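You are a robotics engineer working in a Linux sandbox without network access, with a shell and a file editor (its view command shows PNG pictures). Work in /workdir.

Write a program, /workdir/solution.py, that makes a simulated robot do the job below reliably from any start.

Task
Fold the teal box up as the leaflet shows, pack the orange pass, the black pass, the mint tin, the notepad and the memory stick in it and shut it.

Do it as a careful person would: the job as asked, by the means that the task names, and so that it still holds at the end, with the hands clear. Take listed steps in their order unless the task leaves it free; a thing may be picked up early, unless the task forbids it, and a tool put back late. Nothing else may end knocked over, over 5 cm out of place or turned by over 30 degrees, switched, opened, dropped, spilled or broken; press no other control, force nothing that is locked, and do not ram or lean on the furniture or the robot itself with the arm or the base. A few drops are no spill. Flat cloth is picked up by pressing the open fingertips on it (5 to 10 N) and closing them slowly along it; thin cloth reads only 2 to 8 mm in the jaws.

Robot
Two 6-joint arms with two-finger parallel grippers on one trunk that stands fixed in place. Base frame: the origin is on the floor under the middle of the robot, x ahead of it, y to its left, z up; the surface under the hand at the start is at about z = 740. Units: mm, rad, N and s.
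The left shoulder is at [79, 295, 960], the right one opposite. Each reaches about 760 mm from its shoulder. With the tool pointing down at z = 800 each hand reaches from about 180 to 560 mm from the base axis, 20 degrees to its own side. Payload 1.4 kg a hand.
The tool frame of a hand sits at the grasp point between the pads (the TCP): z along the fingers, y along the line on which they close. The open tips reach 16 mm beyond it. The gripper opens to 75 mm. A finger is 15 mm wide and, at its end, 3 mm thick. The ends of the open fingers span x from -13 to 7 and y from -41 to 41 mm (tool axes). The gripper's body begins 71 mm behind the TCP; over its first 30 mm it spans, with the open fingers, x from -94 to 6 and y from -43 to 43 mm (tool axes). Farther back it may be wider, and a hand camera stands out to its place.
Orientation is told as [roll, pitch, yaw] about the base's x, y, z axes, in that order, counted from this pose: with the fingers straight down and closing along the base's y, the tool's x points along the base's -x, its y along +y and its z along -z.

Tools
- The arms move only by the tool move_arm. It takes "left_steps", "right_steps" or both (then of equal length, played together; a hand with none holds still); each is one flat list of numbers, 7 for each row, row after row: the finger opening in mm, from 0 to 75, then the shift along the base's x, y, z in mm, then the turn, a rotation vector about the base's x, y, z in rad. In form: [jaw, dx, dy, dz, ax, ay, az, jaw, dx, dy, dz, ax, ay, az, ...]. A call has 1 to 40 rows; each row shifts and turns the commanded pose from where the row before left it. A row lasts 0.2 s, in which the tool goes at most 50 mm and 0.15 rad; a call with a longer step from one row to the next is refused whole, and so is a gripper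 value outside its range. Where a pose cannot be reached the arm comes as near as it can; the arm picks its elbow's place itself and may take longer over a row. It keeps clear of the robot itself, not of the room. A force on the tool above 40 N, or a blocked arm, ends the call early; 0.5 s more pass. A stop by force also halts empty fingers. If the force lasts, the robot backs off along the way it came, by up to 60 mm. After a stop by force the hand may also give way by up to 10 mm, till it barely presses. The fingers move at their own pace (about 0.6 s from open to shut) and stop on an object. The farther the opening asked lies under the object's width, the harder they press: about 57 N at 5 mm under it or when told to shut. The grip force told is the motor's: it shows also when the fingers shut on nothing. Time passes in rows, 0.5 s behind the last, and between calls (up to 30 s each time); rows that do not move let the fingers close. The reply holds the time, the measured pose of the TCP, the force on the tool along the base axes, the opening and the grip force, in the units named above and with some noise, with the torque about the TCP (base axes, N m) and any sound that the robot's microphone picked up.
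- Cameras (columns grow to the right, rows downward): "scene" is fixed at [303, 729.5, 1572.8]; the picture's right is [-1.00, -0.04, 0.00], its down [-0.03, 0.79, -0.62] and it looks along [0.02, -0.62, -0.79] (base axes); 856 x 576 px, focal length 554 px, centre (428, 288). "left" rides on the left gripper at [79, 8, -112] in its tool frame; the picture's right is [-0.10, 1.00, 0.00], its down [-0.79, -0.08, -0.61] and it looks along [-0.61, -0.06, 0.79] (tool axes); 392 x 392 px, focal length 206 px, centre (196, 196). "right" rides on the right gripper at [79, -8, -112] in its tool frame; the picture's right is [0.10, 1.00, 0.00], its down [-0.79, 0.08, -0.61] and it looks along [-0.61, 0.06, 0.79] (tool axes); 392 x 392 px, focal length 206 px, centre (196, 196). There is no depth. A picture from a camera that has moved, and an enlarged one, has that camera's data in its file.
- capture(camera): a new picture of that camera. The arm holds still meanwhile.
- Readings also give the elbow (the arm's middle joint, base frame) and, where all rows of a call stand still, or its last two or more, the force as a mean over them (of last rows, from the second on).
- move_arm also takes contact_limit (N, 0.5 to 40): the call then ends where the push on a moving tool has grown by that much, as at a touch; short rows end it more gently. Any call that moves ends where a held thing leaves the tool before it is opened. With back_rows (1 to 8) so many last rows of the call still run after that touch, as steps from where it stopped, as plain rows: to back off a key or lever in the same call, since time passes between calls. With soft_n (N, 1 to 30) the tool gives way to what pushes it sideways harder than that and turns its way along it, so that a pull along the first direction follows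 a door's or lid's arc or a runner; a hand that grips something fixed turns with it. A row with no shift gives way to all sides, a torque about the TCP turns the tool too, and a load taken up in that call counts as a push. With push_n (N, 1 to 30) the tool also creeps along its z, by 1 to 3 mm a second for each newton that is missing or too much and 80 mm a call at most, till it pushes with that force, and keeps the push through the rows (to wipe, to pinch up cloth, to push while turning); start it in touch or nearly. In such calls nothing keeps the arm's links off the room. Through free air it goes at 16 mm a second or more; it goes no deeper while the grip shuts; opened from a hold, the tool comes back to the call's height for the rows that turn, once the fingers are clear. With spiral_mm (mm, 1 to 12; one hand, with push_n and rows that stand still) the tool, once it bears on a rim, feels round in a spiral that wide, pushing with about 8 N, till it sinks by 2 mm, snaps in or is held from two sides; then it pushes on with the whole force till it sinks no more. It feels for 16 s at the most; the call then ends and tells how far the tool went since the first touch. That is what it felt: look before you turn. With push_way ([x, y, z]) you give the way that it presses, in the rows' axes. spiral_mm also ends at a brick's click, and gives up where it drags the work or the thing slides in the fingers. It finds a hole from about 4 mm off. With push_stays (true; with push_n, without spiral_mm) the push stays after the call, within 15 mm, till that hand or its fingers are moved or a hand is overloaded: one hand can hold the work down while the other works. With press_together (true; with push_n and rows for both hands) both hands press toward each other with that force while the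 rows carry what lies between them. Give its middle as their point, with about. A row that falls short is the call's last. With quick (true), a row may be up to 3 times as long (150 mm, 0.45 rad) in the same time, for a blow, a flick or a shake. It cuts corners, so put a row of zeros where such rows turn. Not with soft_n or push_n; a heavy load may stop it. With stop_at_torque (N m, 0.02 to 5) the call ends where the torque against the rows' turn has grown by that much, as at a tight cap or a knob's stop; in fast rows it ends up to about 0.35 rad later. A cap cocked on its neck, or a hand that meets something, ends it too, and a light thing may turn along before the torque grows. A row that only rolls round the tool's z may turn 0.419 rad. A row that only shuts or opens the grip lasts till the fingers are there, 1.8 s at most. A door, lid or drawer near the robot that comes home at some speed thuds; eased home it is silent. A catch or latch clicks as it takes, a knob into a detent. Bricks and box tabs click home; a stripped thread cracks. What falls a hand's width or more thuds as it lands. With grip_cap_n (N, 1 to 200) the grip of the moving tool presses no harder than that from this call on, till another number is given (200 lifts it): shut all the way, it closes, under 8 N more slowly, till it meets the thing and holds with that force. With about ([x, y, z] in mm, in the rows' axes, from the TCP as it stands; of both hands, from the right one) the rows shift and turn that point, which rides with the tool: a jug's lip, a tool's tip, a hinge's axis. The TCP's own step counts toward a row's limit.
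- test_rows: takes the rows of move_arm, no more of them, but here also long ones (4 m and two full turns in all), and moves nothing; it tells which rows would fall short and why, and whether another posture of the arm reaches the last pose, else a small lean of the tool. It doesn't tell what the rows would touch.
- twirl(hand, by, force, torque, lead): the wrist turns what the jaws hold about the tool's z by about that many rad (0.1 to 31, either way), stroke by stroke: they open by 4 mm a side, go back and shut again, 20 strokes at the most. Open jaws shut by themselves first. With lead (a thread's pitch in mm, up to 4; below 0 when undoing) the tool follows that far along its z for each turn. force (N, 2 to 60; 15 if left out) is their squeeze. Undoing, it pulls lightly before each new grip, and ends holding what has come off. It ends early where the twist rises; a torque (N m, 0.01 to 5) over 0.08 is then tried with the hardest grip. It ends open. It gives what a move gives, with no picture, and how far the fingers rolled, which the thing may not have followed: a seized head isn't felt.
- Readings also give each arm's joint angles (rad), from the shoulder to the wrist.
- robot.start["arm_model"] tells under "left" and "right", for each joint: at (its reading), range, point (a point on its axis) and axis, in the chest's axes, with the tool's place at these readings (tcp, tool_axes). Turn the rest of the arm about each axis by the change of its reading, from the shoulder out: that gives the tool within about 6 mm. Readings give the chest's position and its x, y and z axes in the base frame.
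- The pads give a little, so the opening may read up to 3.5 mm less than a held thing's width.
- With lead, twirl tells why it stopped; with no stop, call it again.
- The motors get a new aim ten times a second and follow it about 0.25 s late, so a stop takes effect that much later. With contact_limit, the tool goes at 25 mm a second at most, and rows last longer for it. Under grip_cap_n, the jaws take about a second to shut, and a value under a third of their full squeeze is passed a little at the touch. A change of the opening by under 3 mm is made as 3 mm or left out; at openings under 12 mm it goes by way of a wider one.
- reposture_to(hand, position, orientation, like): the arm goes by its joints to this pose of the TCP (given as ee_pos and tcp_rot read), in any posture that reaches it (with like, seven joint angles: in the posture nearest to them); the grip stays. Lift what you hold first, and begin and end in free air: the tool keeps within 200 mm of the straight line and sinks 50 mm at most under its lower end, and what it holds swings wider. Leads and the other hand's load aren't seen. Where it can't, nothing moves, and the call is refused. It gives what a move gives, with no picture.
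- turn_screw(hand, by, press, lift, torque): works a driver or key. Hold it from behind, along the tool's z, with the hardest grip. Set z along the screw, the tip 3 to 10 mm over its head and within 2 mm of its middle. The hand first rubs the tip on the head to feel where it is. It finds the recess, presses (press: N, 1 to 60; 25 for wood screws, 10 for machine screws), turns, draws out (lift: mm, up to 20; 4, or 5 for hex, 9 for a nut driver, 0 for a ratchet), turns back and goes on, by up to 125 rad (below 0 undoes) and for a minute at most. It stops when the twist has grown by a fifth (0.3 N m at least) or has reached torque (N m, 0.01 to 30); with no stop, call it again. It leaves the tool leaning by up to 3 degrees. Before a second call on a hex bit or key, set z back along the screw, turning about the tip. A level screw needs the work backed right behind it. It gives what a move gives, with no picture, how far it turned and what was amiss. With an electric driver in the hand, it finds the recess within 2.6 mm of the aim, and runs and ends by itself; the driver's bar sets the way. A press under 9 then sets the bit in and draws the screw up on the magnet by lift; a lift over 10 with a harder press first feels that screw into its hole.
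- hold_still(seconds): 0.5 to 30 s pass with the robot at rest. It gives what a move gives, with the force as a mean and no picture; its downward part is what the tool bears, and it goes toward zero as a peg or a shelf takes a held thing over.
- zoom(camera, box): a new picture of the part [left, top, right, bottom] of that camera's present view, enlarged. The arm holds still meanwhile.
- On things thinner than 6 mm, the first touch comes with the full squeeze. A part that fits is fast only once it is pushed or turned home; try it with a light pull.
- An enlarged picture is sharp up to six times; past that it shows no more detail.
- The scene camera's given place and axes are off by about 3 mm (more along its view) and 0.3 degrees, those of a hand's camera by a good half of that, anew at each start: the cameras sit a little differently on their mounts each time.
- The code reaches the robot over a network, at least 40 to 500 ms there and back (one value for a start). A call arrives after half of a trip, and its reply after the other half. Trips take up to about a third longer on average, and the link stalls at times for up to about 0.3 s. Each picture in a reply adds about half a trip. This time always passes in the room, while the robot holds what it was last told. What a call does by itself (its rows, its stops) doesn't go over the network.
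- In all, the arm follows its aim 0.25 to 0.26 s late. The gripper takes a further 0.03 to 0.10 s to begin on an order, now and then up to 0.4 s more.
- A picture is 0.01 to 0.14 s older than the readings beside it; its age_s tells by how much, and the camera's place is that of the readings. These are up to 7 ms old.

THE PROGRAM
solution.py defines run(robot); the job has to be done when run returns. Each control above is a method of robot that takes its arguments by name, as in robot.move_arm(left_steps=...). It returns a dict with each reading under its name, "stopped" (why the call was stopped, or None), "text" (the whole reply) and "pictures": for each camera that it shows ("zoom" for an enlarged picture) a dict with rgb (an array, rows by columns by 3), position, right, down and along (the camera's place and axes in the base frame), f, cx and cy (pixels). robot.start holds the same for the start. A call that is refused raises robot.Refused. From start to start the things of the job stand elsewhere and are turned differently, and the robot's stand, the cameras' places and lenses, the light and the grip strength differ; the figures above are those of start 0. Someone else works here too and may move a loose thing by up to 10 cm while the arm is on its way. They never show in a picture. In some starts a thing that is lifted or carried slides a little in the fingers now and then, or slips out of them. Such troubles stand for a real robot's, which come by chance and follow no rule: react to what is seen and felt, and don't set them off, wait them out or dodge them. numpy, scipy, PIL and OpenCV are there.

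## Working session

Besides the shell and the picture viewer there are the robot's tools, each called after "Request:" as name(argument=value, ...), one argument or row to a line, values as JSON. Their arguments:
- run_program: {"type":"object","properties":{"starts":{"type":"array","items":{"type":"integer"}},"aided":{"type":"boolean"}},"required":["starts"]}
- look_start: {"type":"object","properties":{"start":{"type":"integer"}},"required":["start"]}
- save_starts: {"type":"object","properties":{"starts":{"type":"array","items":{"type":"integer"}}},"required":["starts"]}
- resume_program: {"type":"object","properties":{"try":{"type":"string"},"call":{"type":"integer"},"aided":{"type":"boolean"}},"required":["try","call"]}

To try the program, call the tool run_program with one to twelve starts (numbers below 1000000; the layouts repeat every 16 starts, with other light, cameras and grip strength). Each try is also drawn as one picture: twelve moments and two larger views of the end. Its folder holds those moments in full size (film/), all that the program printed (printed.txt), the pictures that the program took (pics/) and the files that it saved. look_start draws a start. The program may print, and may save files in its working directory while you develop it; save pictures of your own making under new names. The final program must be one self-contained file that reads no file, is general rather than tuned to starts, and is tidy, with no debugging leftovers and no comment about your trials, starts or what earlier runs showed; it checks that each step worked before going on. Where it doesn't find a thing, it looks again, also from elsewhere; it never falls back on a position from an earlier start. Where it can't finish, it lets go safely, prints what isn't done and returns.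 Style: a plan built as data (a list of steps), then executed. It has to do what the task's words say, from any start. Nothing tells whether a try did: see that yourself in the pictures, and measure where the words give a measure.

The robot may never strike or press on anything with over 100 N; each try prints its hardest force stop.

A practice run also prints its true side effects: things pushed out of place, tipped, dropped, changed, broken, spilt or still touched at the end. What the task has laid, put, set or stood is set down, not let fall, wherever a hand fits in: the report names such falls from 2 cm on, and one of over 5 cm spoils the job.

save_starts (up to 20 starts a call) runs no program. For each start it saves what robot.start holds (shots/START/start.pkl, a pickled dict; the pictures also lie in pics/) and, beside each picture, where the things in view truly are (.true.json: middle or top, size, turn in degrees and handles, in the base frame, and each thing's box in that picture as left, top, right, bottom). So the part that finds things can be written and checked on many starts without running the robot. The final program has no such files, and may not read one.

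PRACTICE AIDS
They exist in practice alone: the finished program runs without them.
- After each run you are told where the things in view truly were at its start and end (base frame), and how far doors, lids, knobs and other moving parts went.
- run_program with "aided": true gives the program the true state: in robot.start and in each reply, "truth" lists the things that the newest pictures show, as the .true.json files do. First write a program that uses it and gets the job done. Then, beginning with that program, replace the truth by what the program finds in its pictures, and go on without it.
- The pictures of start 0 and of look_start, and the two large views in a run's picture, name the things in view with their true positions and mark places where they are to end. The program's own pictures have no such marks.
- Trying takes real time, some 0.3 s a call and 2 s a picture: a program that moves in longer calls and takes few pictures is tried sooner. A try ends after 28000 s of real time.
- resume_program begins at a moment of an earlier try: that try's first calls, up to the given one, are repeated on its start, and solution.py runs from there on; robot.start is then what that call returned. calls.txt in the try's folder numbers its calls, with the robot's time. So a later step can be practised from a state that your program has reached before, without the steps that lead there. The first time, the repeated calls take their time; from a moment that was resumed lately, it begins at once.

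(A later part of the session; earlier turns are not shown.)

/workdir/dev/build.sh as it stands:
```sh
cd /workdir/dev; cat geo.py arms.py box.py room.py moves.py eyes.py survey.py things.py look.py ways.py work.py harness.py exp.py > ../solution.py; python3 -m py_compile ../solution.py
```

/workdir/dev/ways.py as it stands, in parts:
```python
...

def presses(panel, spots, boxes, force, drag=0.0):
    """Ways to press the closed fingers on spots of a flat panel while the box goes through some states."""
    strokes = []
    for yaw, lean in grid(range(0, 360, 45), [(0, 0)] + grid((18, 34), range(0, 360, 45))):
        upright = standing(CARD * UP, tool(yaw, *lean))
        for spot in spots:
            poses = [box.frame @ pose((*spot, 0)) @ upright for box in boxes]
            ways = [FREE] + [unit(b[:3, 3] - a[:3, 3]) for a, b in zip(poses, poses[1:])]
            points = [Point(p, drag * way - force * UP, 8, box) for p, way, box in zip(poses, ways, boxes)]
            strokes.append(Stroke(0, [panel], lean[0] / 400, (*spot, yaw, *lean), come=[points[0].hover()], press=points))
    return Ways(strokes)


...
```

```bash
cd /workdir/dev && sed -n 272,302p work.py; grep -n -A14 "def touching" ../dev_mid/moves.py; cat harness.py exp.py dry.py lay.py lg.sh setmain.py
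```

```text
    def ears(self):
        return [name for name, panel in PANELS.items() if panel[0] == self.name]

    @property
    def result(self):
        return super().result | (dict.fromkeys(self.ears, -30) or {PANELS[self.name][0]: 86})

    @property
    def ranges(self):
        return {self.name: (-45 * ("ear" in self.name), 110)} | dict.fromkeys(self.ears, (-55, 15))

    def ways(self, box, room):
        name, strokes = self.name, []
        if "ear" in name:
            box = box.folded({PANELS[name][0]: 85})
            holds = wall_holds(box, PANELS[name][0])
            options = [(tool(yaw, *lean), (40, np.sign(box.poses[name][2, 1]) * 4), lean[0] / 150, (yaw, *lean))
                       for yaw, lean in grid(range(0, 360, 45), [(0, 0)] + grid((18, 28), range(0, 360, 45)))]
        else:
            holds = floor_holds(box, box.folded({name: self.peak}))
            options = [(leaning(box.creases[name], yaw, -lean, tilt), (40, along), (abs(tilt) + abs(lean - 10)) / 150 + abs(abs(yaw) - 90) / 300, (yaw, lean, tilt, along))
                       for yaw, lean, tilt, along in grid((-120, -90, -60, 60, 90, 120), (-10, 0, 10, 20), (-18, 0, 18), (-45, 0, 45))]
        for r, spot, dislike, how in options:
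            push = pushing(box, name, self.peak, r, spot)
            after = sprung(box, push[-1].box)
            back = [point.clear(FREE, 10) for point in pushing(after.folded({name: after.angles[name] - 10}), name, self.peak, r, spot, 3)[2::-1]]
            first, last = (point.clear(-14 * unit(point.way * (1, 1, 0))) for point in (push[0], back[-1]))
            strokes.append(Stroke(0, [name], dislike, how, come=[first.hover(85), first], push=push, leave=back + [last, last.hover(85)]))
        return Ways(strokes), holds

    def do(self, job):
30:def touching(box, name, r, tip, way):
31-    """The pose in which the closed fingers, slid back along way from the place tip, just touch a panel."""
32-    edges = FINGER_EDGES @ r.T
33-    origin = tip - r[:, 2] * 16
34-    origin[2] = tip[2] - edges[:, 2].min()
35-    panel = inv(box.poses[name])
36-    d = panel[:3, :3] @ way
37-    t = (BOUNDS[NAMES.index(name)][:, None] - put(panel, origin + edges)) / np.where(np.abs(d) < 1e-6, 1e-6, d)
38-    enter, leave = t.min(0).max(1), t.max(0).min(1)
39-    return pose(origin + way * (leave[enter < leave].max() if (enter < leave).any() else 0), r)
40-
41-
42-class Hands:
43-    """Picks among ways to do a thing the one with the most room, and takes the hands there."""
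44-

import pickle, os, sys, time, traceback
np.set_printoptions(precision=1, suppress=True, linewidth=220)
SHORT={'left side':'Ls','right side':'Rs','left front ear':'Lf','right front ear':'Rf','left back ear':'Lb','right back ear':'Rb','front wall':'F','wall top':'T','inner wall':'I','back wall':'B','lid':'Lid','left lid wing':'Lw','right lid wing':'Rw','lid flap':'Fl'}
class Spy:
    """dev wrapper: counts calls, logs"""
    def __init__(self, robot, n=0):
        self.r=robot; self.n=n; self.start=robot.start; self.Refused=robot.Refused; self.truth=robot.start.get('truth'); self.log=[]
    def __getattr__(self, name):
        def call(**kw):
            self.n+=1
            r=getattr(self.r,name)(**kw)
            self.truth=r.get('truth',self.truth)
            self.log.append((self.n,name,kw,{k:v for k,v in r.items() if k!='pictures'}))
            for k,p in r.get('pictures',{}).items():
                self.last=p
            return r
        return call
    def __getstate__(self): return {}
    def __setstate__(self,s): pass
SPY=None
LOG=None
def say(*a):
    print(f'[{SPY.n}]',*a,file=LOG,flush=True)
def tstate():
    if not SPY.truth: return ''
    T={t['name']:t for t in SPY.truth}; b=T.get('teal box')
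    return (f"box {b['centre']} y{b['yaw']:.0f} t{b['tilt']} " if b else '')+' '.join(f"{s}{T['teal box '+n]['now']:.0f}" for n,s in SHORT.items() if 'teal box '+n in T)
import types
def _mod():
    m=types.ModuleType('solmod'); sys.modules['solmod']=m
    for n,c in list(globals().items()):
        if isinstance(c,type) and c.__module__ in ('<run_path>','solution','solmod','__main__'): c.__module__='solmod'; setattr(m,n,c)
def checkpoint(name,state):
    pickle.dump((SPY.n,state),open(f'ck_{name}.pkl','wb')); say('CHECKPOINT',name)
def begin(robot,resume=None):
    global SPY,LOG
    LOG=open('log.txt','w'); _mod()
    SPY=Spy(robot)
    if resume:
        SPY.n,state=pickle.load(open('/workdir/runs/'+resume,'rb'))
        return state
def true_box(truth,box):
    T={t['name']:t for t in truth}
    ang={n:T['teal box '+n]['now'] for n in NAMES if 'teal box '+n in T}
    box=box.folded(ang)
    if 'teal box lid' in T and 'teal box back wall' not in T:
        box=box.folded({'back wall':np.degrees(np.arcsin(np.clip((T['teal box lid']['pivot'][2]-741.5)/52.8,-1,1)))})
    local=Box(np.eye(4),box.angles)
    A=[local.creases[n][:2,3] for n in ang]; B=[T['teal box '+n]['pivot'][:2] for n in ang]
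    if 'teal box' in T: A.append((0,0)); B.append(T['teal box']['centre'][:2])
    A,B=np.array(A),np.array(B); frame=box.frame
    if len(A)>2:
        a,b=A-A.mean(0),B-B.mean(0)
        yaw=np.arctan2((a[:,0]*b[:,1]-a[:,1]*b[:,0]).sum(),(a*b).sum())
        frame=flat_pose(*(B.mean(0)-rot((0,0,yaw))[:2,:2]@A.mean(0)),yaw)
    return Box(frame,box.angles),ang
def run(robot):
    t=time.process_time()
    try:
        main(robot)
    except Exception:
        LOG.write(''.join(traceback.format_exc().splitlines(True)[-9:])); print('EXC')
    finally:
        say('END cpu',round(time.process_time()-t),'clock',SPY.log[-1][3].get('clock') if SPY.log else 0)
        pickle.dump(SPY.log,open('calls.pkl','wb')); pickle.dump(VIEWS,open('views.pkl','wb')); LOG.close()
VIEWS=[]
def keep(hands,camera,view):
    picture=dict(SPY.last); picture['rgb']=cv2.imencode('.jpg',np.asarray(picture['rgb'])[...,:3],[cv2.IMWRITE_JPEG_QUALITY,98,cv2.IMWRITE_JPEG_SAMPLING_FACTOR,cv2.IMWRITE_JPEG_SAMPLING_FACTOR_444])[1]
    VIEWS.append(dict(n=SPY.n,camera=camera,picture=picture,pose=view.pose,truth=SPY.truth,frame=hands.room.box.frame,angles=hands.room.box.angles,things=dict(hands.room.things),
                      arms=[balls(a,a.now(),a.width)[0] for a in hands.arm.values()],tips={h:put(a.now(),TIP) for h,a in hands.arm.items()}))
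def xyyaw(f): return np.r_[f[:2,3],np.degrees(yaw_of(f))]
WORLD=[np.eye(4)]
def world(box): WORLD[0]=box.frame@inv(true_box(SPY.truth,box)[0].frame) if SPY.truth else np.eye(4)
def tangle(name):
    T={t['name']:t for t in SPY.truth or []}
    return T.get('teal box '+name,{}).get('now')
def lstate():
    T={t['name']:t for t in SPY.truth or []}; b=T.get('teal box'); l=T.get('teal box lid')
    return (f"{b['centre'][:2]} t{b['tilt']} " if b else '')+' '.join(f"{SHORT[n]}{T['teal box '+n]['now']:.0f}" for n in ('back wall','lid','left lid wing','right lid wing','lid flap','wall top') if 'teal box '+n in T)
def ints(a): return ','.join(str(int(round(x))) for x in a)
def saw(box,views,ranges,cov,corrections,sought,seen):
    out=[' see',''.join(v.camera[0] for v in views),f'{seen.sum()}/{sought.sum()}',ints(xyyaw(box.frame))]
    ang={}
    if SPY.truth:
        tb,ang=true_box([t for v in VIEWS[-len(views):] for t in v['truth']],box)
        out.append('e'+ints(gap(WORLD[0]@tb.frame,box.frame)[[0,1,5]]*(1,1,57)))
    out+=[v.camera[0]+ints(put(c,v.pivot)-v.pivot) for v,c in zip(views,corrections) if v.camera!='scene']
    groups=[tuple(np.atleast_1d(k)) for k in ranges]
    for g in groups+[g for g in [(n,) for n in NAMES[1:] if n not in FRONT[1:]]+[FRONT[1:]] if g not in groups]:
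        w=np.r_[0,0,np.isin(NAMES,g)]; a=sum(box.angles[n] for n in g); t=sum(ang[n] for n in g) if all(n in ang for n in g) else None
        if g in groups or t is not None and abs(t-a)>5: out.append(f"{SHORT[g[0]]}{a:.0f}~{np.sqrt(w@cov@w):.0f}"+(f"({t:.0f})" if t is not None else '')+('!' if t is not None and abs(t-a)>8 else ''))
    say(*out)
def spotted(name,view,s,frame):
    T={t['name']:t for t in SPY.truth or []}.get(name)
    if frame is not None and s>.5: say('  spot',name[:3],view.camera[0],round(s,2),ints(xyyaw(frame)),'e'+ints((inv(WORLD[0])@frame)[:2,3]-T['centre'][:2])+f" z{T['centre'][2]:.0f}" if T else '')
STOP=[None]
def stage(job,plan):
    k=len(PLAN)-len(plan); pickle.dump((SPY.n,(job,plan,WORLD[0])),open(f'ck_{k}.pkl','wb'))
    say('STEP',k,type(plan[0]).__name__,plan[0].name,'t',round(job.body.reply['clock']),'cpu',round(time.process_time()))
    return k==STOP[0]

def main(robot):
    begin(robot)
    job=Job(SPY); plan=copy.deepcopy(PLAN)
    job.eyes.survey()
    execute(job,plan)
from load import *
from lay import truth
LEAF={0:(590,-110,0),1:(620,76,-9),2:(720,-5,0),3:(650,-93,-12),4:(780,-47,12),5:(616,-37,3),6:(740,50,3),7:(686,-58,-15),8:(630,-60,0),9:(660,-9,-6),10:(698,155,-6),11:(635,184,-3),12:(680,0,-5),13:(586,120,2),14:(656,135,0),15:(640,0,0)}
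def setup(n):
    class R: start=pickle.load(open(f'../shots/{n}/start.pkl','rb'))
    job=Job(R); T=truth(n); room=job.room
    F=lambda k: flat_pose(*T[k]['centre'][:2],np.radians(T[k]['yaw']))
    room.box=Box(F('teal box')); room.things={k:F(k) for k in LOOKS}
    x,y,a=LEAF[n]; room.things['leaflet']=flat_pose(x,y,np.radians(a))@pose(r=rot((0,np.radians(27),0)))
    room.edge=min(room.box.frame[0,3]-160,*(f[0,3]-30 for f in room.things.values()))
    return job
def dry(n):
    job=setup(n); room=job.room; out=[]; m.say=lambda *a: 0
    def carry(name,goals):
        s,st=job.hands.best(carries(room.box,name,room.things[name],goals),None,np.eye(4),job.packed()) if goals else (0,[])
        if st: room.things[name]=st[0].how[1]
        out.append(f"{name[:3]}{'>' if st and st[0].how[1][2,3]==TABLE else ''}{s*100:.0f}"); return bool(st)
    def slide(frame):
        for name in room.in_the_way(job.path_to(frame)[1:]): carry(name,job.free_spots(name,job.path_to(frame)))
        boxes=job.path_to(frame)
        s,_=job.hands.best(presses("lid", grid((-60, 0, 60), (200, 275)), boxes, 9, 4),presses("floor", grid((-55, 0, 55), (-45, 10)), boxes, 9, 4), np.eye(4))
        out.append(f'[{ints(xyyaw(frame))}:{s*100:.0f}]'); room.box=boxes[-1]
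    job.slide=slide; t=time.time()
    for k,step in enumerate(PLAN):
        job.content,job.ahead=.55,PLAN[k+1:k+1+step.ahead]
        if isinstance(step,Pack):
            if not carry(step.name,step.goals(room.box.frame)):
                carry(step.name,job.free_spots(step.name,[room.box.folded({"back wall": 0, "lid": 0})])); carry(step.name,step.goals(room.box.frame))
            continue
        try: job.settle(step); s=job.hands.best(*step.ways(Box(HOME,room.box.angles),room),room.box.frame@inv(HOME))[0]
        except Trouble: s=-1
        out.append(f"{SHORT[step.name]}{s*100:.0f}"); room.box=room.box.folded(step.result)
    print(n,*out,f'{time.time()-t:.0f}s',flush=True)
if __name__=='__main__':
    for n in sys.argv[1].split(','): dry(int(n))
from load import *
import json,glob
def truth(n):
    T={}
    for f in glob.glob(f'/workdir/shots/{n}/pics/*.true.json'):
        d=json.load(open(f))
        for t in (d if isinstance(d,list) else d['things']): T[t['name']]=t
    return T
if __name__=='__main__':
    ims=[]
    for n in range(16):
        T=truth(n); im=np.full((300,420,3),255,np.uint8); P=lambda p:np.c_[210-np.array(p)[...,1].ravel()/3.2,295-np.array(p)[...,0].ravel()/3.2].round().astype(np.int32)
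        b=T['teal box']; fr=flat_pose(*b['centre'][:2],np.radians(b['yaw']))
        cv2.fillPoly(im,[P(put(fr,np.c_[OUTLINE,0*OUTLINE[:,0]]))],(0,170,170))
        for k,t in T.items():
            if 'size' in t and len(t['size'])==3:
                f=flat_pose(*t['centre'][:2],np.radians(t['yaw'])); s=np.array(t['size'])/2
                cv2.polylines(im,[P(put(f,[(s[0]*a,s[1]*c,0) for a,c in((1,1),(1,-1),(-1,-1),(-1,1))]))],True,(200,0,0))
                if k!='teal box': cv2.putText(im,k[:3],P([t['centre']])[0]-(10,0),0,.35,(0,0,0))
        for s in(1,-1): cv2.circle(im,P([(60,300*s)])[0],int(520/3.2),(150,150,255))
        for x in (200,400,600): cv2.line(im,*P([(x,-660),(x,660)]),(220,220,220))
        cv2.putText(im,f"{n} {b['centre'][:2]} {b['yaw']}",(3,12),0,.45,(0,0,255)); ims.append(im)
        print(n,[k for k in T if not k.startswith('teal')and k not in('orange pass','black pass','mint tin','notepad','memory stick')], T.get('welcome box leaflet',{}).get('centre'))
    sheet(ims,'/tmp/a.png',4)
d=$(ls -d /workdir/runs/* | tail -1); echo $d; cut -c1-${1:-230} $d/log.txt
import sys
s=open('/workdir/dev/exp.py').read()
s=s[:s.index('def main')]+'def main(robot):\n'+''.join('    '+l+'\n' for l in sys.stdin.read().splitlines())
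open('/workdir/dev/exp.py','w').write(s)
import os; os.system('cd /workdir/dev && sh build.sh')
```

```bash
cd /workdir/dev && cat look.py eyes.py
```

```text
# ---------------------------------------------------------------- looking

class Eyes:
    """Keeps the room as the cameras show it."""

    def __init__(self, hands):
        self.hands, self.body, self.room = hands, hands.body, hands.room
        self.wide = View(self.body.robot.start["pictures"]["scene"])
        self.off = dict.fromkeys(HANDS, np.eye(4))

    def take(self, camera, points=None):
        """A picture that is ready for matching; the scene's is enlarged to some points."""
        crop = None
        if camera == "scene" and points is not None:
            px, size = self.wide.project(points).reshape(-1, 2), vec(*self.wide.teal.shape[::-1])
            half = size * np.clip(((np.ptp(px, axis=0) + 50) / size).max(), 0.25, 1) / 2
            middle = np.clip((px.min(0) + px.max(0)) / 2, half, size - half)
            crop = np.r_[middle - half, middle + half].round().tolist()
        view = self.body.look(camera, crop)
        keep(self.hands, camera, view)  # DEV
        prepare(view, [balls(arm, arm.now(), arm.width)[0] for arm in self.body.arm.values()], self.room.box)
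        view.camera = camera
        if camera == "scene":
            view.pivot, view.spread = view.pose[:3, 3].copy(), np.repeat((0.5, 0.0008), 3)
        else:
            view.pivot, view.spread = put(self.body.arm[camera].now(), TIP), np.repeat((1.8, 0.007), 3)
        return view

    def visit(self, hand, target, away=220, swing=0):
        """Takes a hand to where its camera sees a point from above, and gives that picture; None where it can't."""
        arm, options = self.hands.arm[hand], []
        for yaw, lean, more in grid((0, -25, 25, -50, 50, -80, 80), (0, 15, 30, 45), (0, 50, 110)):
            heading = bearing(arm, target)
            goal = looking(arm, target, tool(heading + swing + yaw, lean, heading), away + more)
            centres, inside = balls(arm, goal, 75)
            room = min(1, self.room.score(centres, inside), box_room(centres, self.room.box) / 3)
            options.append((room - abs(yaw) / 300 - lean / 150 - more / 400, room, goal))
        _, room, goal = max(options, key=score_of)
        if room < 0.3:
            return None
        other = self.hands.arm[OTHER[hand]]
        crowded = apart(balls(arm, goal, 75)[0], balls(other, other.goal, 75)[0]).min() < 70
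        self.hands.arrive((PARK if crowded else {}) | {hand: goal}, {hand: 75})
        return self.take(hand)

    def survey(self):
        """Finds the blank, the errors of the scene camera and of the arms, the leaflet and the loose things."""
        for _ in range(3):
            self.hands.arrive(PARK)
            self.room.box, share = find_blank(self.take("scene"))
            view = self.take("scene", self.room.box.corners())
            self.room.box = blank = locate(view, self.room.box, (0.01, 1e-5))[0]
            self.body.scene = locate(view, blank, (3, 0.005))[1] @ self.body.scene
            world(blank)  # DEV
            ahead = [self.calibrate(hand) for hand in HANDS] if share > 0.4 else [None]
            if all(ahead):
                break
        else:
            raise Trouble("the flat box wasn't found")
        leaflet = find_leaflet(ahead + [self.take("scene")], blank)
        if leaflet is not None:
            self.room.things["leaflet"] = leaflet
        self.seek(list(LOOKS))
        self.room.edge = min(blank.frame[0, 3] - 160, *(frame[0, 3] - 30 for frame in self.room.things.values()))
        say("survey edge", round(self.room.edge), *[f"{k[:3]}{xyyaw(f).round()}" for k, f in self.room.things.items()])

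    def calibrate(self, hand):
        """Learns an arm's errors from pictures of the flat blank. If they agree, gives a picture of what lies beyond it."""
        arm, shots, view = self.hands.arm[hand], [], None
        for goal in survey_poses(arm, self.room):
            self.hands.arrive({hand: goal}, {hand: 75})
            shot = self.take(hand)
            edges = match_outline(shot, self.room.box)
            if edges:
                shots.append((shot, edges))
                if len(shots) in (1, 3):
                    fit_arm(arm, shots)
        while len(shots) > 4 and not view:
            misfit = fit_arm(arm, shots)
            shots.pop(misfit.argmax())
            if misfit.max() < 0.8:
                self.hands.arrive({hand: pose((330, 230 * arm.side, 1010), tool(-20 * arm.side, 48, -20 * arm.side))})
                view = self.take(hand)
        self.hands.arrive(PARK)
        return view

    def spot(self, name, view):
        """Notes where a picture shows a thing. Tells whether it does."""
        likeness, frame = find_thing(view, name, self.room.box) if view else (0, None)
        if likeness > 0.68:
            self.room.things[name] = frame
        if view: spotted(name, view, likeness, frame)  # DEV
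        return likeness > 0.68

    def seek(self, names):
        """Looks for things from more and more places, till all are found."""
        def pictures():
            self.hands.arrive(PARK, dict.fromkeys(HANDS, 75))
            yield from map(self.take, ("scene", *HANDS))
            box = self.room.box
            for hand in HANDS:
                yield self.visit(hand, box.frame[:3, 3], 280)
            for (x, y), (hand, arm) in grid([(560, 400), (330, 420), (560, 120), (280, 120), (450, 600)], self.hands.arm.items()):
                yield self.visit(hand, vec(x, y * arm.side, TABLE), 330)

        for view in pictures():
            names = [name for name in names if not self.spot(name, view)]
            if not names:
                return
        raise Trouble(f"the {' and the '.join(names)} can't be found")

    def inspect(self, name):
        """Finds a thing and takes a close look at it."""
        for swing in (0, 40, -40):
            place = self.room.things[name][:3, 3]
            if self.spot(name, self.visit(nearer(place), place, 200, swing)):
                return
            self.seek([name])

    def see(self, ranges=None):
        """Brings the box up to date. Ranges are the limits of the angles that may have changed much."""
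        ranges, box = ranges or {}, self.room.box
        loose = [name for names in ranges for name in np.atleast_1d(names)]
        spread = np.r_[25, 25, 8, [25 if name in loose else 1.5 if abs(box.angles[name]) < 3 else 3 for name in NAMES[1:]]]
        near = [hand for hand, arm in self.body.arm.items() if distance(arm.goal, PARK[hand]) > 50]
        views = [self.take(camera, box.corners()) for camera in near + ["scene"]]
        for turn_ in range(5):
            found, covariance, corrections, sought, seen = fit(search(box, views, ranges), box, spread, views)
            unsure = [names for names in ranges if not settled(found, np.atleast_1d(names), covariance, sought, seen)]
            lost = seen.sum() < max(40, 0.5 * sought.sum())
            saw(found, views, ranges, covariance, corrections, sought, seen)  # DEV
            if turn_ == 4 or not lost and (not unsure or turn_ >= 2):
                break
            panel = "floor" if lost else np.atleast_1d(unsure[0])[-1]
            target = found.corners()[NAMES.index(panel)].mean(0)
            view = self.visit((nearer(target), OTHER[nearer(target)])[turn_ % 2], target, 290 if lost else 210, 40 * (turn_ // 2))
            views += [view] * bool(view)
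        self.room.box = found
        self.off |= {view.camera: inv(correction) for view, correction in zip(views, corrections)}

    def move_for(self, hand):
        """What takes strokes from where they were planned to the box, as this hand has to aim at it."""
        return self.off[hand] @ self.room.box.frame @ inv(HOME)


def settled(box, names, covariance, sought, seen):
    """Whether the pictures tell well enough how far these creases are folded together."""
    pick = np.isin(NAMES, names)
    weights, angle = np.r_[0, 0, pick], sum(box.angles[name] for name in names)
    matters = 1 if "ear" in names[0] or angle > 40 else 0.5
    return np.sqrt(weights @ covariance @ weights) * matters < 3.5 and seen[pick].sum() >= 0.4 * sought[pick].sum()


def bearing(arm, point):
    return np.degrees(np.arctan2(point[1] - 300 * arm.side, point[0] - 60))


def nearer(point):
    return "left" if point[1] > 0 else "right"

# ---------------------------------------------------------------- seeing the box in any state

def edge_marks(spacing=6.0):
    """Points on the panels' edges: the panel, the point and the outward normal in its axes, and whether the edge is cut."""
    flat, marks = Box(np.eye(4)), []
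    for k, (name, (parent, _, _, outline)) in enumerate(PANELS.items()):
        children = [j for j, panel in enumerate(PANELS.values()) if panel[0] == name]
        corners = np.c_[outline, np.zeros(len(outline))]
        for a, b in zip(corners, np.roll(corners, -1, 0)):
            length, out = np.linalg.norm(b - a), np.cross(UP, unit(b - a))
            for p in a + np.outer(np.linspace(4, length - 4, int(length / spacing)), unit(b - a)):
                shared = (flat.distances(put(flat.poses[name], p))[children] < 0.1).any()
                on_tab = name == "inner wall" and p[0] > 50 and 38 < abs(p[1]) < 79
                if length > 8 and not shared and not on_tab:
                    marks.append((k, p, out, parent is None or p[0] > 0.01))
    return [np.array(column) for column in zip(*marks)]


def lineage(name):
    return [name] + lineage(PANELS[name][0]) if name else []


MARK_PANEL, MARK_POINT, MARK_OUT, MARK_CUT = edge_marks()
CARRIES = np.array([[crease in lineage(name) for crease in NAMES[1:]] for name in NAMES])


def placed_marks(box):
    """The edge marks and their outward normals in the room."""
    r = box.stack[MARK_PANEL, :3, :3]
    return np.einsum("njk,nk->nj", r, MARK_POINT) + box.stack[MARK_PANEL, :3, 3], np.einsum("njk,nk->nj", r, MARK_OUT)


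def silhouette(box, view, camera, scale=1, some=True):
    mask = np.zeros(view.teal[::scale, ::scale].shape, np.uint8)
    corners = put(inv(camera), box.corners())
    px = (view.project(corners, np.eye(4)) * 16 / scale).astype(np.int32)
    for polygon in px[(corners[..., 2].min(1) > 5) & some]:
        cv2.fillConvexPoly(mask, cv2.convexHull(polygon), 1, shift=4)
    return mask


def in_sight(box, points, own, eye):
    """Whether the eye sees each point past all panels but its own."""
    local = box.local(np.r_[points, [eye]])
    start, way = local[:-1], local[-1] - local[:-1]
    t = -start[..., 2] / np.where(np.abs(way[..., 2]) < 1e-6, 1e-6, way[..., 2])
    hit = start[..., :2] + t[..., None] * way[..., :2]
    blocked = (t > 0) & (t < 1) & ((hit > BOUNDS[:, 0, :2]) & (hit < BOUNDS[:, 1, :2])).all(-1)
    blocked[np.arange(len(points)), own] = False
    return ~blocked.any(1)


class Edges:
    """The box's edge marks as one camera sees them."""

    def __init__(self, box, view, camera):
        self.box, self.view, self.camera = box, view, camera
        self.points, self.out = placed_marks(box)
        self.normal = box.stack[MARK_PANEL, :3, 2]
        self.ray = unit(camera[:3, 3] - self.points)
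        self.px = view.project(self.points, camera)
        self.seen = view.inside(self.px, 5) & (sample(view.hidden, self.px) < 0.1)
        rims = np.flatnonzero(self.seen & MARK_CUT & (self.points[:, 2] > TABLE + 9) & (dot(self.out, self.ray) > 0.45))
        self.rims = rims[in_sight(box, self.points[rims], MARK_PANEL[rims], camera[:3, 3])]

    def match(self, reach):
        """Finds the outline and the brown rims near where they should be: marks, points, pixels, normals, marks looked for."""
        view, along = self.view, np.cross(self.normal, self.out)
        tangent = view.project(self.points + along, self.camera) - self.px
        n = unit(tangent[:, ::-1] * (1, -1))
        across = unit(np.cross(along, self.ray))
        size = dot(view.project(self.points + across, self.camera) - self.px, n)
        mask = silhouette(self.box, view, self.camera)
        behind, before = (sample(mask, self.px + side * n * (3 + 2 * np.abs(size))[:, None]) for side in (-1, 1))
        side = np.where(behind > before, 1, -1)
        n, across = n * side[:, None], across * (side * np.sign(size))[:, None]
        outline = np.flatnonzero(self.seen & (np.abs(behind - before) > 0.9) & (~MARK_CUT | (dot(across, self.out) > 0.1))
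                                 & (sample(mask, self.px + n * (1.5 + 1.2 * np.abs(size))[:, None]) < 0.5))
        rims = self.rims[(behind * before)[self.rims] > 0.9]
        face = np.where(MARK_CUT[:, None], self.normal * np.sign(dot(self.normal, self.ray))[:, None], across)
        reach = round(max(2.5, reach * np.median(np.r_[np.abs(size[outline]), 1])))
        i, ends = teal_ends(view, self.px[outline] + n[outline] * np.abs(size[outline, None]), n[outline], reach)
        j, lines = brown_lines(view, self.px[rims], n[rims], tangent[rims], reach)
        marks = np.r_[outline[i], rims[j]]
        points = np.r_[(self.points + face * CARD / 2)[outline[i]], self.points[rims[j]]]
        return marks, points, np.r_[ends, lines], n[marks], np.r_[outline, rims]


def teal_ends(view, px, n, reach):
    """Where the teal gives way to something lighter along each normal: which were found, and their pixels."""
    steps = np.arange(-reach - 4, reach + 4.01, 0.5)
    lines = px[:, None] + steps[:, None] * n[:, None]
    tint, teal, warmth, shown = (sliding_window_view(values, 17, 1) for values in (
        sample(view.tint, lines), sample(view.teal, lines) > 0.5, sample(view.warmth, lines), view.inside(lines) & (sample(view.hidden, lines) < 0.5)))
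    ends = teal[..., 3:9].all(-1) & ~teal[..., 9:].any(-1) & shown.all(-1) & (warmth[..., 12:].mean(-1) > 0.36)
    found = np.flatnonzero(ends.any(1))
    k = np.where(ends, np.abs(steps[8:-8]), np.inf)[found].argmin(1)
    high, low = tint[found, k, 1:5].mean(1, keepdims=True), tint[found, k, 14:].mean(1, keepdims=True).clip(0)
    share = np.clip((tint[found, k, 3:14] - low) / np.maximum(high - low, 1), 0, 1).sum(1)
    return found, px[found] + n[found] * (steps[k + 3] - 0.25 + 0.5 * share)[:, None]


def brown_lines(view, px, n, tangent, reach):
    """Where a brown line on teal crosses each normal: which were found, and their pixels."""
    steps = np.arange(-reach - 3, reach + 3.01, 0.5)
    lines = px[:, None] + steps[:, None] * n[:, None]
    ridge = sliding_window_view(np.mean([sample(view.ridge, lines + mm * tangent[:, None]) for mm in (-3, -1, 1, 3)], 0), 13, 1)
    k = (ridge[..., 3:10].mean(-1) * (1 - 0.3 * np.abs(steps[6:-6]) / reach)).argmax(1)
    ridge = ridge[np.arange(len(k)), k]
    found = np.flatnonzero((ridge[:, 4:9].max(1) > 0.08) & (k > 0) & (k < len(steps) - 13))
    middle = (ridge[found] ** 2 @ np.arange(13) / 2) / (ridge[found] ** 2).sum(1)
    return found, px[found] + n[found] * (steps[k[found]] + middle)[:, None]


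def prepare(view, arms, box):
    """Marks in a picture where the arms may be, and what speaks for and against the box."""
    for centres in arms:
        local = put(inv(view.pose), centres)
        for part in PARTS:
            part = [k for k in part if local[k, 2] > 20]
            if part:
                cloud = local[part, None] + (RADII[part] + 4 + local[part, 2] / 80)[:, None, None] * SPIKES
                cv2.fillConvexPoly(view.hidden, cv2.convexHull(view.project(cloud.reshape(-1, 3), np.eye(4)).astype(np.int32)), 1)
    kernel = cv2.getStructuringElement(cv2.MORPH_ELLIPSE, (11, 11))
    solid = cv2.morphologyEx(view.teal, cv2.MORPH_CLOSE, kernel)
    view.ridge = cv2.morphologyEx(view.warmth, cv2.MORPH_TOPHAT, kernel) * solid
    for slot in put(box.frame, SLOTS) if box.angles["front wall"] < 75 else ():
        if in_sight(box, slot, 0, view.pose[:3, 3]).any() and put(inv(view.pose), slot)[:, 2].min() > 20:
            cv2.fillConvexPoly(view.ridge, cv2.convexHull(view.project(slot).astype(np.int32)), 0)
    view.near_ridge = cv2.GaussianBlur(cv2.dilate(np.clip(view.ridge / 0.12 - 0.4, 0, 1), np.ones((5, 5))), (0, 0), 2)
    view.vote = (solid - (1 - solid) * (1 - view.hidden) * np.clip(view.red / 50 - 0.4, 0, 1))[::2, ::2].copy()


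SLOTS = [grid((side * 35, side * 82), (-91, -79), [CARD]) for side in (-1, 1)]
SPIKES = unit(np.array([p for p in grid(*[(-1, 0, 1)] * 3) if any(p)], float))
_F = len(FINGER_BALLS)
PARTS = [range(_F), range(_F, FINGERS), range(FINGERS, FINGERS + 12), range(FINGERS + 12, FINGERS + 16), range(FINGERS + 16, FINGERS + 20),
         range(FINGERS + 20, FINGERS + 22), range(FINGERS + 21, FINGERS + 28)]


def likeness(box, views):
    """How well a state of the box explains the pictures (about mm2 of card)."""
    total = 0.0
    for view in views:
        edges = Edges(box, view, view.pose)
        total += (view.vote * silhouette(box, view, view.pose, 2)).sum() * view.grain
        total += 40 * (sample(view.near_ridge, edges.px[edges.rims]) - 0.3).sum()
    return total


def varied(box, change):
    """The box with its place, its yaw and its angles changed (mm and degrees)."""
    frame = flat_pose(*(box.frame[:2, 3] + change[:2]), yaw_of(box.frame) + np.radians(change[2]))
    return Box(frame, {name: box.angles[name] + d for name, d in zip(NAMES[1:], change[3:])})


def search(box, views, ranges):
    """The state near a given one that looks most like the pictures, trying some angles over their whole ranges."""
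    for view in views:
        view.grain = (2 * np.linalg.norm(view.pose[:3, 3] - box.frame[:3, 3]) / view.f) ** 2
    best = (likeness(box, views), box)
    better = lambda states: max([best] + [(likeness(state, views), state) for state in states], key=score_of)
    for step in (10, 4, 2):
        for _ in range(20):
            last, best = best, better(varied(best[1], side * step * way) for way in np.eye(3, 17) * [[1], [1], [0.3]] for side in (-1, 1))
            if best is last:
                break
        for names, (low, high) in ranges.items():
            names = np.atleast_1d(names)
            best = better(best[1].folded(dict.fromkeys(names, angle / len(names))) for angle in np.arange(low, high + 1, 3 + step / 2))
    return best[1]


def correction(view, errors):
    return pose(errors[:3]) @ turn(view.pivot, errors[3:], 1)


def fit(start, expected, spread, views):
    """Fits the box, and small errors of the cameras, to the edges. Returns the box, its covariance, the cameras' corrections, and the marks sought and found."""
    loose = np.concatenate([spread, *[view.spread for view in views]])
    x = np.zeros(len(loose))
    x[:17] = np.r_[start.frame[:2, 3] - expected.frame[:2, 3], np.degrees(wrap(yaw_of(start.frame) - yaw_of(expected.frame))),
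                   [start.angles[name] - expected.angles[name] for name in NAMES[1:]]]
    for reach in (12, 8, 5, 4, 3):
        box = varied(expected, x[:17])
        creases = np.array([box.creases[name] for name in NAMES[1:]])
        rows, offs, found, sought = [], [], [], []
        for k, view in enumerate(views):
            own = slice(17 + 6 * k, 23 + 6 * k)
            camera = correction(view, x[own]) @ view.pose
            marks, points, px, n, wanted = Edges(box, view, camera).match(reach)
            local = put(inv(camera), points)
            pull = np.c_[n, -dot(n, local[:, :2]) / local[:, 2]] * view.f / local[:, 2:] @ camera[:3, :3].T
            row = np.zeros((len(marks), len(x)))
            row[:, :3] = np.c_[pull[:, :2], np.radians(np.cross(points - box.frame[:3, 3], pull)[:, 2])]
            row[:, 3:17] = np.radians(dot(np.cross(points[:, None] - creases[:, :3, 3], creases[:, :3, 1]), pull[:, None])) * CARRIES[MARK_PANEL[marks]]
            row[:, own] = -np.c_[pull, np.cross(points - view.pivot, pull)]
            noise = np.hypot(0.5, 0.5 * view.f / local[:, 2])
            rows.append(row / noise[:, None])
            offs.append(dot(px - view.project(points, camera), n) / noise)
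            found.append(marks)
            sought.append(wanted)
        rows, offs, found, sought = map(np.concatenate, (rows, offs, found, sought))
        step = np.zeros(len(x))
        for _ in range(4):
            weights = 0.25 / (1 + ((offs - rows @ step) / (reach - 1)) ** 2) ** 2
            covariance = np.linalg.inv(rows.T * weights @ rows + np.diag(loose ** -2.0))
            step = covariance @ (rows.T @ (weights * offs) - x / loose ** 2)
        x += step
    good = np.abs(offs - rows @ step) < 2
    count = lambda marks: np.bincount(MARK_PANEL[marks], minlength=len(NAMES))
    corrections = [correction(view, errors) for view, errors in zip(views, x[17:].reshape(-1, 6))]
    return varied(expected, x[:17]), covariance[:17, :17], corrections, count(sought), count(found[good])
```

```bash
cd /workdir/dev && python - <<'E'
s=open('ways.py').read()
t=open('../dev_mid/moves.py').read()
i=t.index('def touching'); j=t.index('class Hands')
s=s.replace('def presses(', t[i:j]+'def presses(',1)
open('ways.py','w').write(s)
E
sh build.sh; cat load.py; export OMP_NUM_THREADS=1; time python dry.py 0
```

```text
import sys,pickle,types,glob,json,time
import numpy as np
PARTS=open('/workdir/dev/build.sh').read().split('cat ')[1].split(' >')[0].split()
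m=types.ModuleType('solmod'); sys.modules['solmod']=m
exec(compile(''.join(open('/workdir/dev/'+p).read() for p in PARTS),'/workdir/solution.py','exec'),m.__dict__)
m.say=lambda *a: print(*a)
globals().update({k:v for k,v in m.__dict__.items() if not k.startswith('__')})
from tools import sheet
np.set_printoptions(precision=1,suppress=True,linewidth=200)
def views(run):
    V=pickle.load(open(glob.glob(f'/workdir/runs/{run}')[0]+'/views.pkl','rb'))
    return V
def rgb(v): return cv2.imdecode(v['picture']['rgb'],1)
def mkview(v):
    w=View(v['picture']|{'rgb':rgb(v)}); w.pose=v['pose']; prepare(w,v['arms'],Box(v['frame'],v['angles']))
    if v['camera']=='scene': w.pivot,w.spread=w.pose[:3,3].copy(),np.repeat((.5,.0008),3)
    else: w.pivot,w.spread=v['tips'][v['camera']],np.repeat((1.8,.007),3)
    return w
0 Rs92 Rs77 [395,-120,20:100] Ls100 Ls96 [415,-120,0:100] Lf80 Lb62 [335,-90,10:100] Rf80 Rb65 T100 F100 F66 Rw100 [395,-90,0:100] Lw100 Fl100 [375,-60,0:100] B96 ora100 bla92 min100 not92 mem92 Lid100 17s
real	0m18.164s
user	0m17.979s
sys	0m0.160s
```

```bash
cd /workdir/dev && export OMP_NUM_THREADS=1; (python dry.py 1,2,3,4,5,6,7,8 > /tmp/d1.txt 2>&1 &) ; python dry.py 9,10,11,12,13,14,15 > /tmp/d2.txt 2>&1; sleep 25; cat /tmp/d1.txt /tmp/d2.txt
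```

```text
1 [335,-30,-10:100] Rs79 Rs84 [395,0,20:100] Ls98 Ls88 [415,0,0:100] Lf80 Lb62 [335,0,0:100] Rf80 Rb65 T57 F100 F65 Rw100 [355,0,-10:100] Lw100 Fl100 B96 ora100 bla92 min100 not100 mem52 Lid82 21s
2 [375,-90,-20:100] Rs96 Rs89 [415,-90,-20:100] Ls100 Ls80 [435,-90,-20:100] Lf70 Lb75 min0 not0 [335,60,0:96] Rf80 Rb65 T60 F100 F43 Rw98 not>99 [435,-90,10:100] Lw98 Fl100 [395,-30,10:100] B88 ora100 bla84 min100 not92 mem76 Lid100 29s
3 Rs96 Rs79 [415,-180,10:100] Ls100 Ls92 [435,-180,0:100] Lf80 Lb75 [335,-180,10:100] Rf80 Rb65 [335,-180,0:100] T72 F100 F65 Rw92 min>100 [395,-120,0:100] Lw98 Fl100 [375,-60,0:100] B96 ora100 bla38 min100 not70 mem-100 mem-100 mem-100 Lid100 20s
4 ora0 [395,-180,0:96] Rs82 Rs74 Ls-100 ora0 [455,-60,20:100] Ls96 min0 [495,30,0:96] Lf80 Lb75 min0 [395,0,0:96] Rf80 Rb65 min>84 [395,-60,0:100] T91 F100 [395,-60,-10:100] F59 [395,-30,0:100] Rw100 Lw-100 Fl87 B96 ora100 bla38 min48 not-100 not>40 not48 mem92 Lid100 22s
5 [335,-90,0:100] Rs96 Rs88 [415,-90,20:100] Ls100 Ls96 bla>97 not>100 [435,-90,10:100] Lf80 Lb62 [355,-60,10:100] Rf80 Rb65 [335,-60,10:100] T100 F100 F63 Rw100 [395,-60,0:100] Lw100 Fl100 B96 ora62 bla92 min61 not92 mem84 Lid100 26s
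6 [375,120,0:92] Rs66 Rs71 Ls-100 [435,120,-10:96] Ls92 [455,90,-10:99] Lf80 Lb75 [375,90,-10:96] Rf80 Rb65 [415,30,-20:100] T48 F100 [395,30,-20:100] F66 [395,30,0:100] Rw100 Lw-100 Fl100 B96 ora100 bla-100 bla>56 bla84 min-2 not100 mem-100 mem-100 mem-100 Lid91 33s
9 [375,-90,-20:100] Rs96 Rs89 [435,-90,-10:100] Ls90 Ls82 Lf80 Lb75 [335,-60,0:100] Rf80 Rb65 T58 F100 F65 Rw100 [335,-30,-20:100] Lw98 Fl100 B100 ora87 bla92 min74 not100 mem92 Lid73 16s
10 Rs100 Rs96 ora>100 [355,150,160:100] Ls100 Ls85 [335,90,170:100] Lf80 Lb65 [455,90,170:100] Rf80 Rb72 [375,90,180:100] T100 F100 F57 [455,90,170:100] Rw98 [415,90,170:100] Lw96 Fl100 [355,60,170:100] B80 ora84 bla4 min83 not84 mem100 Lid92 22s
11 Rs66 Rs67 [415,0,20:100] Ls96 Ls88 not>96 [415,-30,10:100] Lf80 Lb55 [375,-30,10:100] Rf73 Rb65 [355,-30,0:100] T100 F100 F61 Rw100 [395,-30,0:100] Lw100 Fl100 B96 ora71 bla92 min93 not92 mem92 Lid100 19s
12 [375,-150,-10:100] Rs96 Rs88 ora>100 [435,-180,0:100] Ls100 Ls92 Lf80 Lb75 [335,-150,0:100] Rf78 Rb65 T67 F100 F65 Rw98 [435,-120,10:100] Lw100 Fl100 [395,-90,10:100] B88 ora100 bla92 min74 not92 mem84 Lid91 18s
13 [355,-150,20:100] Rs100 Rs85 [375,-150,20:100] Ls72 Ls89 min>100 not>100 [435,-60,10:100] Lf80 Lb75 [355,-60,10:100] Rf80 Rb65 [335,-60,10:100] T100 F100 F63 Rw100 [395,-60,0:100] Lw100 Fl100 B96 ora100 bla84 min100 not-100 not>100 not92 mem84 Lid100 21s
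14 [355,60,20:96] Rs96 Rs81 [435,90,20:100] Ls96 Ls85 Lf80 Lb62 [335,60,-10:96] Rf80 Rb73 ora>100 [395,30,-20:100] T90 F100 F66 [355,30,-10:100] Rw100 [355,30,-20:100] Lw100 Fl100 B58 ora100 bla-100 bla>44 bla92 min79 not-100 not>76 not100 mem92 Lid60 26s
15 [355,-90,-10:100] Rs96 Rs84 [415,-90,20:100] Ls100 Ls96 [435,-60,10:100] Lf80 Lb75 [335,-90,10:100] Rf80 Rb65 T100 F100 F66 Rw100 [395,-90,0:100] Lw100 Fl100 [375,-60,0:100] B96 ora100 bla92 min100 not92 mem92 Lid100 25s
```

Request:
run_program(
  starts=[0,1],
  aided=true,
)

```text
start 0: the program ran to its end; ended at 811 s after 378 calls; force stops 0; side effects: none; picture: runs/074_start0/film.png
truly, at the start (base frame, mm): teal box middle [365.0, -128.0, 741.0], turned -2.0 degrees; orange pass middle [271.0, -389.0, 748.0], turned -129.0 degrees; teal box inside top [365.0, -126.0, 743.0], turned -2.0 degrees; black pass middle [449.0, -418.0, 748.0], turned 164.0 degrees; mint tin middle [298.0, 353.0, 749.0], turned -4.0 degrees; notepad middle [403.0, 476.0, 749.0], turned -64.0 degrees; memory stick middle [384.0, 349.0, 749.0], turned 103.0 degrees; teal box lid flap middle [379.0, 212.0, 741.0], turned to 0.0 degrees (shut 90.0, open 0.0); teal box lid middle [374.0, 104.0, 741.0], turned to 0.0 degrees (shut 90.0, open 0.0); teal box right lid wing middle [497.0, 102.0, 741.0], turned to 0.0 degrees (shut 90.0, open 0.0); teal box left lid wing middle [252.0, 112.0, 741.0], turned to 0.0 degrees (shut 90.0, open 0.0); teal box left side middle [232.0, -122.0, 741.0], turned to 0.0 degrees (shut 90.0, open 0.0); teal box left back ear middle [237.0, -5.0, 741.0], turned to 0.0 degrees (shut 90.0, open 0.0); teal box back wall middle [370.0, -9.0, 741.0], turned to -0.0 degrees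 (shut 90.0, open 0.0); teal box left front ear middle [227.0, -239.0, 741.0], turned to -0.0 degrees (shut 90.0, open 0.0); teal box right back ear middle [502.0, -16.0, 741.0], turned to 0.0 degrees (shut 90.0, open 0.0)
truly, at the end (base frame, mm): teal box middle [346.0, -124.0, 742.0], turned 7.0 degrees; orange pass middle [271.0, -389.0, 748.0], turned -129.0 degrees; teal box inside top [346.0, -122.0, 743.0], turned 7.0 degrees; black pass middle [418.0, -439.0, 748.0], turned 160.0 degrees; mint tin middle [298.0, 353.0, 749.0], turned -4.0 degrees; notepad middle [403.0, 476.0, 749.0], turned -64.0 degrees; memory stick middle [384.0, 349.0, 749.0], turned 103.0 degrees; teal box left front ear middle [278.0, -224.0, 770.0], turned to 83.3 degrees (shut 90.0, open 0.0); teal box right front ear middle [436.0, -202.0, 770.0], turned to 90.8 degrees (shut 90.0, open 0.0); teal box inner wall middle [366.0, -295.0, 758.0], turned to 24.7 degrees (shut 90.0, open 0.0); teal box front wall middle [360.0, -241.0, 741.0], turned to -0.0 degrees (shut 90.0, open 0.0); teal box wall top middle [364.0, -271.0, 742.0], turned to 11.3 degrees (shut 90.0, open 0.0); teal box left side middle [238.0, -136.0, 768.0], turned to 85.4 degrees (shut 90.0, open 0.0); teal box right side middle [454.0, -111.0, 768.0], turned to 85.0 degrees (shut 90.0, open 0.0); teal box right back ear middle [416.0, -31.0, 770.0], turned to 99.1 degrees (shut 90.0, open 0.0); teal box left back ear middle [257.0, -47.0, 770.0], turned to 92.7 degrees (shut 90.0, open 0.0)
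truly, parts that move: teal box lid flap turns from 90 (shut) to 0 (open) degrees: 0 at the start, 0 to 0 on the way, 0 at the end; teal box lid turns from 90 (shut) to 0 (open) degrees: 0 at the start, 0 to 0 on the way, 0 at the end; teal box right lid wing turns from 90 (shut) to 0 (open) degrees: 0 at the start, 0 to 0.1 on the way, 0.1 at the end; teal box left lid wing turns from 90 (shut) to 0 (open) degrees: 0 at the start, 0 to 0.1 on the way, 0.1 at the end; teal box left side turns from 90 (shut) to 0 (open) degrees: 0 at the start, 0 to 160.3 on the way, 85.4 at the end; teal box left back ear turns from 90 (shut) to 0 (open) degrees: 0 at the start, -76.2 to 156.3 on the way, 92.7 at the end; teal box back wall turns from 90 (shut) to 0 (open) degrees: -0 at the start, -0 to -0 on the way, 0 at the end; teal box left front ear turns from 90 (shut) to 0 (open) degrees: -0 at the start, -76.3 to 140.9 on the way, 83.3 at the end
EXC

start 1: the program ran to its end; ended at 1071 s after 438 calls; force stops 0; side effects: none; picture: runs/074_start1/film.png
truly, at the start (base frame, mm): teal box middle [402.0, -4.0, 741.0], turned -7.0 degrees; orange pass middle [357.0, -342.0, 748.0], turned 148.0 degrees; teal box inside top [402.0, -2.0, 743.0], turned -7.0 degrees; black pass middle [553.0, -266.0, 748.0], turned 24.0 degrees; mint tin middle [296.0, 429.0, 749.0], turned -62.0 degrees; notepad middle [418.0, 425.0, 749.0], turned 90.0 degrees; memory stick middle [639.0, 374.0, 749.0], turned -112.0 degrees; teal box left back ear middle [285.0, 130.0, 741.0], turned to 0.0 degrees (shut 90.0, open 0.0); teal box left lid wing middle [310.0, 245.0, 741.0], turned to 0.0 degrees (shut 90.0, open 0.0); teal box back wall middle [417.0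, 113.0, 741.0], turned to -0.0 degrees (shut 90.0, open 0.0); teal box left side middle [270.0, 13.0, 741.0], turned to 0.0 degrees (shut 90.0, open 0.0); teal box lid middle [432.0, 225.0, 741.0], turned to 0.0 degrees (shut 90.0, open 0.0); green lanyard head middle [300.0, -689.0, 795.0], turned -90.0 degrees; teal box lid flap middle [446.0, 333.0, 741.0], turned to 0.0 degrees (shut 90.0, open 0.0); teal box inner wall middle [379.0, -180.0, 741.0], turned to -0.0 degrees (shut 90.0, open 0.0); teal box left front ear middle [255.0, -103.0, 741.0], turned to -0.0 degrees (shut 90.0, open 0.0)
truly, at the end (base frame, mm): teal box middle [349.0, -33.0, 742.0], turned 2.0 degrees; orange pass middle [357.0, -342.0, 748.0], turned 148.0 degrees; teal box inside top [349.0, -31.0, 743.0], turned 2.0 degrees; black pass middle [553.0, -266.0, 748.0], turned 24.0 degrees; mint tin middle [296.0, 429.0, 749.0], turned -62.0 degrees; notepad middle [525.0, 443.0, 749.0], turned 89.0 degrees; memory stick middle [639.0, 374.0, 749.0], turned -112.0 degrees; teal box left side middle [241.0, -37.0, 768.0], turned to 85.9 degrees (shut 90.0, open 0.0); teal box left front ear middle [274.0, -128.0, 770.0], turned to 83.3 degrees (shut 90.0, open 0.0); teal box left back ear middle [267.0, 51.0, 770.0], turned to 92.5 degrees (shut 90.0, open 0.0); teal box inner wall middle [357.0, -209.0, 750.0], turned to 14.5 degrees (shut 90.0, open 0.0); teal box wall top middle [356.0, -181.0, 742.0], turned to 3.2 degrees (shut 90.0, open 0.0); teal box front wall middle [354.0, -151.0, 741.0], turned to -0.0 degrees (shut 90.0, open 0.0); teal box back wall middle [344.0, 85.0, 742.0], turned to 0.0 degrees (shut 90.0, open 0.0); teal box right front ear middle [433.0, -118.0,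 771.0], turned to 89.5 degrees (shut 90.0, open 0.0); teal box right back ear middle [426.0, 54.0, 771.0], turned to 98.6 degrees (shut 90.0, open 0.0)
truly, parts that move: teal box left back ear turns from 90 (shut) to 0 (open) degrees: 0 at the start, -78.1 to 155.8 on the way, 92.5 at the end; teal box left lid wing turns from 90 (shut) to 0 (open) degrees: 0 at the start, 0 to 0.1 on the way, 0.1 at the end; teal box back wall turns from 90 (shut) to 0 (open) degrees: -0 at the start, -0 to 0.1 on the way, 0 at the end; teal box left side turns from 90 (shut) to 0 (open) degrees: 0 at the start, 0 to 160.8 on the way, 85.9 at the end; teal box lid turns from 90 (shut) to 0 (open) degrees: 0 at the start, 0 to 0 on the way, -0 at the end; teal box lid flap turns from 90 (shut) to 0 (open) degrees: 0 at the start, 0 to 0.1 on the way, 0 at the end; teal box inner wall turns from 90 (shut) to 0 (open) degrees: -0 at the start, -0 to 90.4 on the way, 14.5 at the end; teal box left front ear turns from 90 (shut) to 0 (open) degrees: -0 at the start, -78.1 to 140.7 on the way, 83.3 at the end
EXC
```

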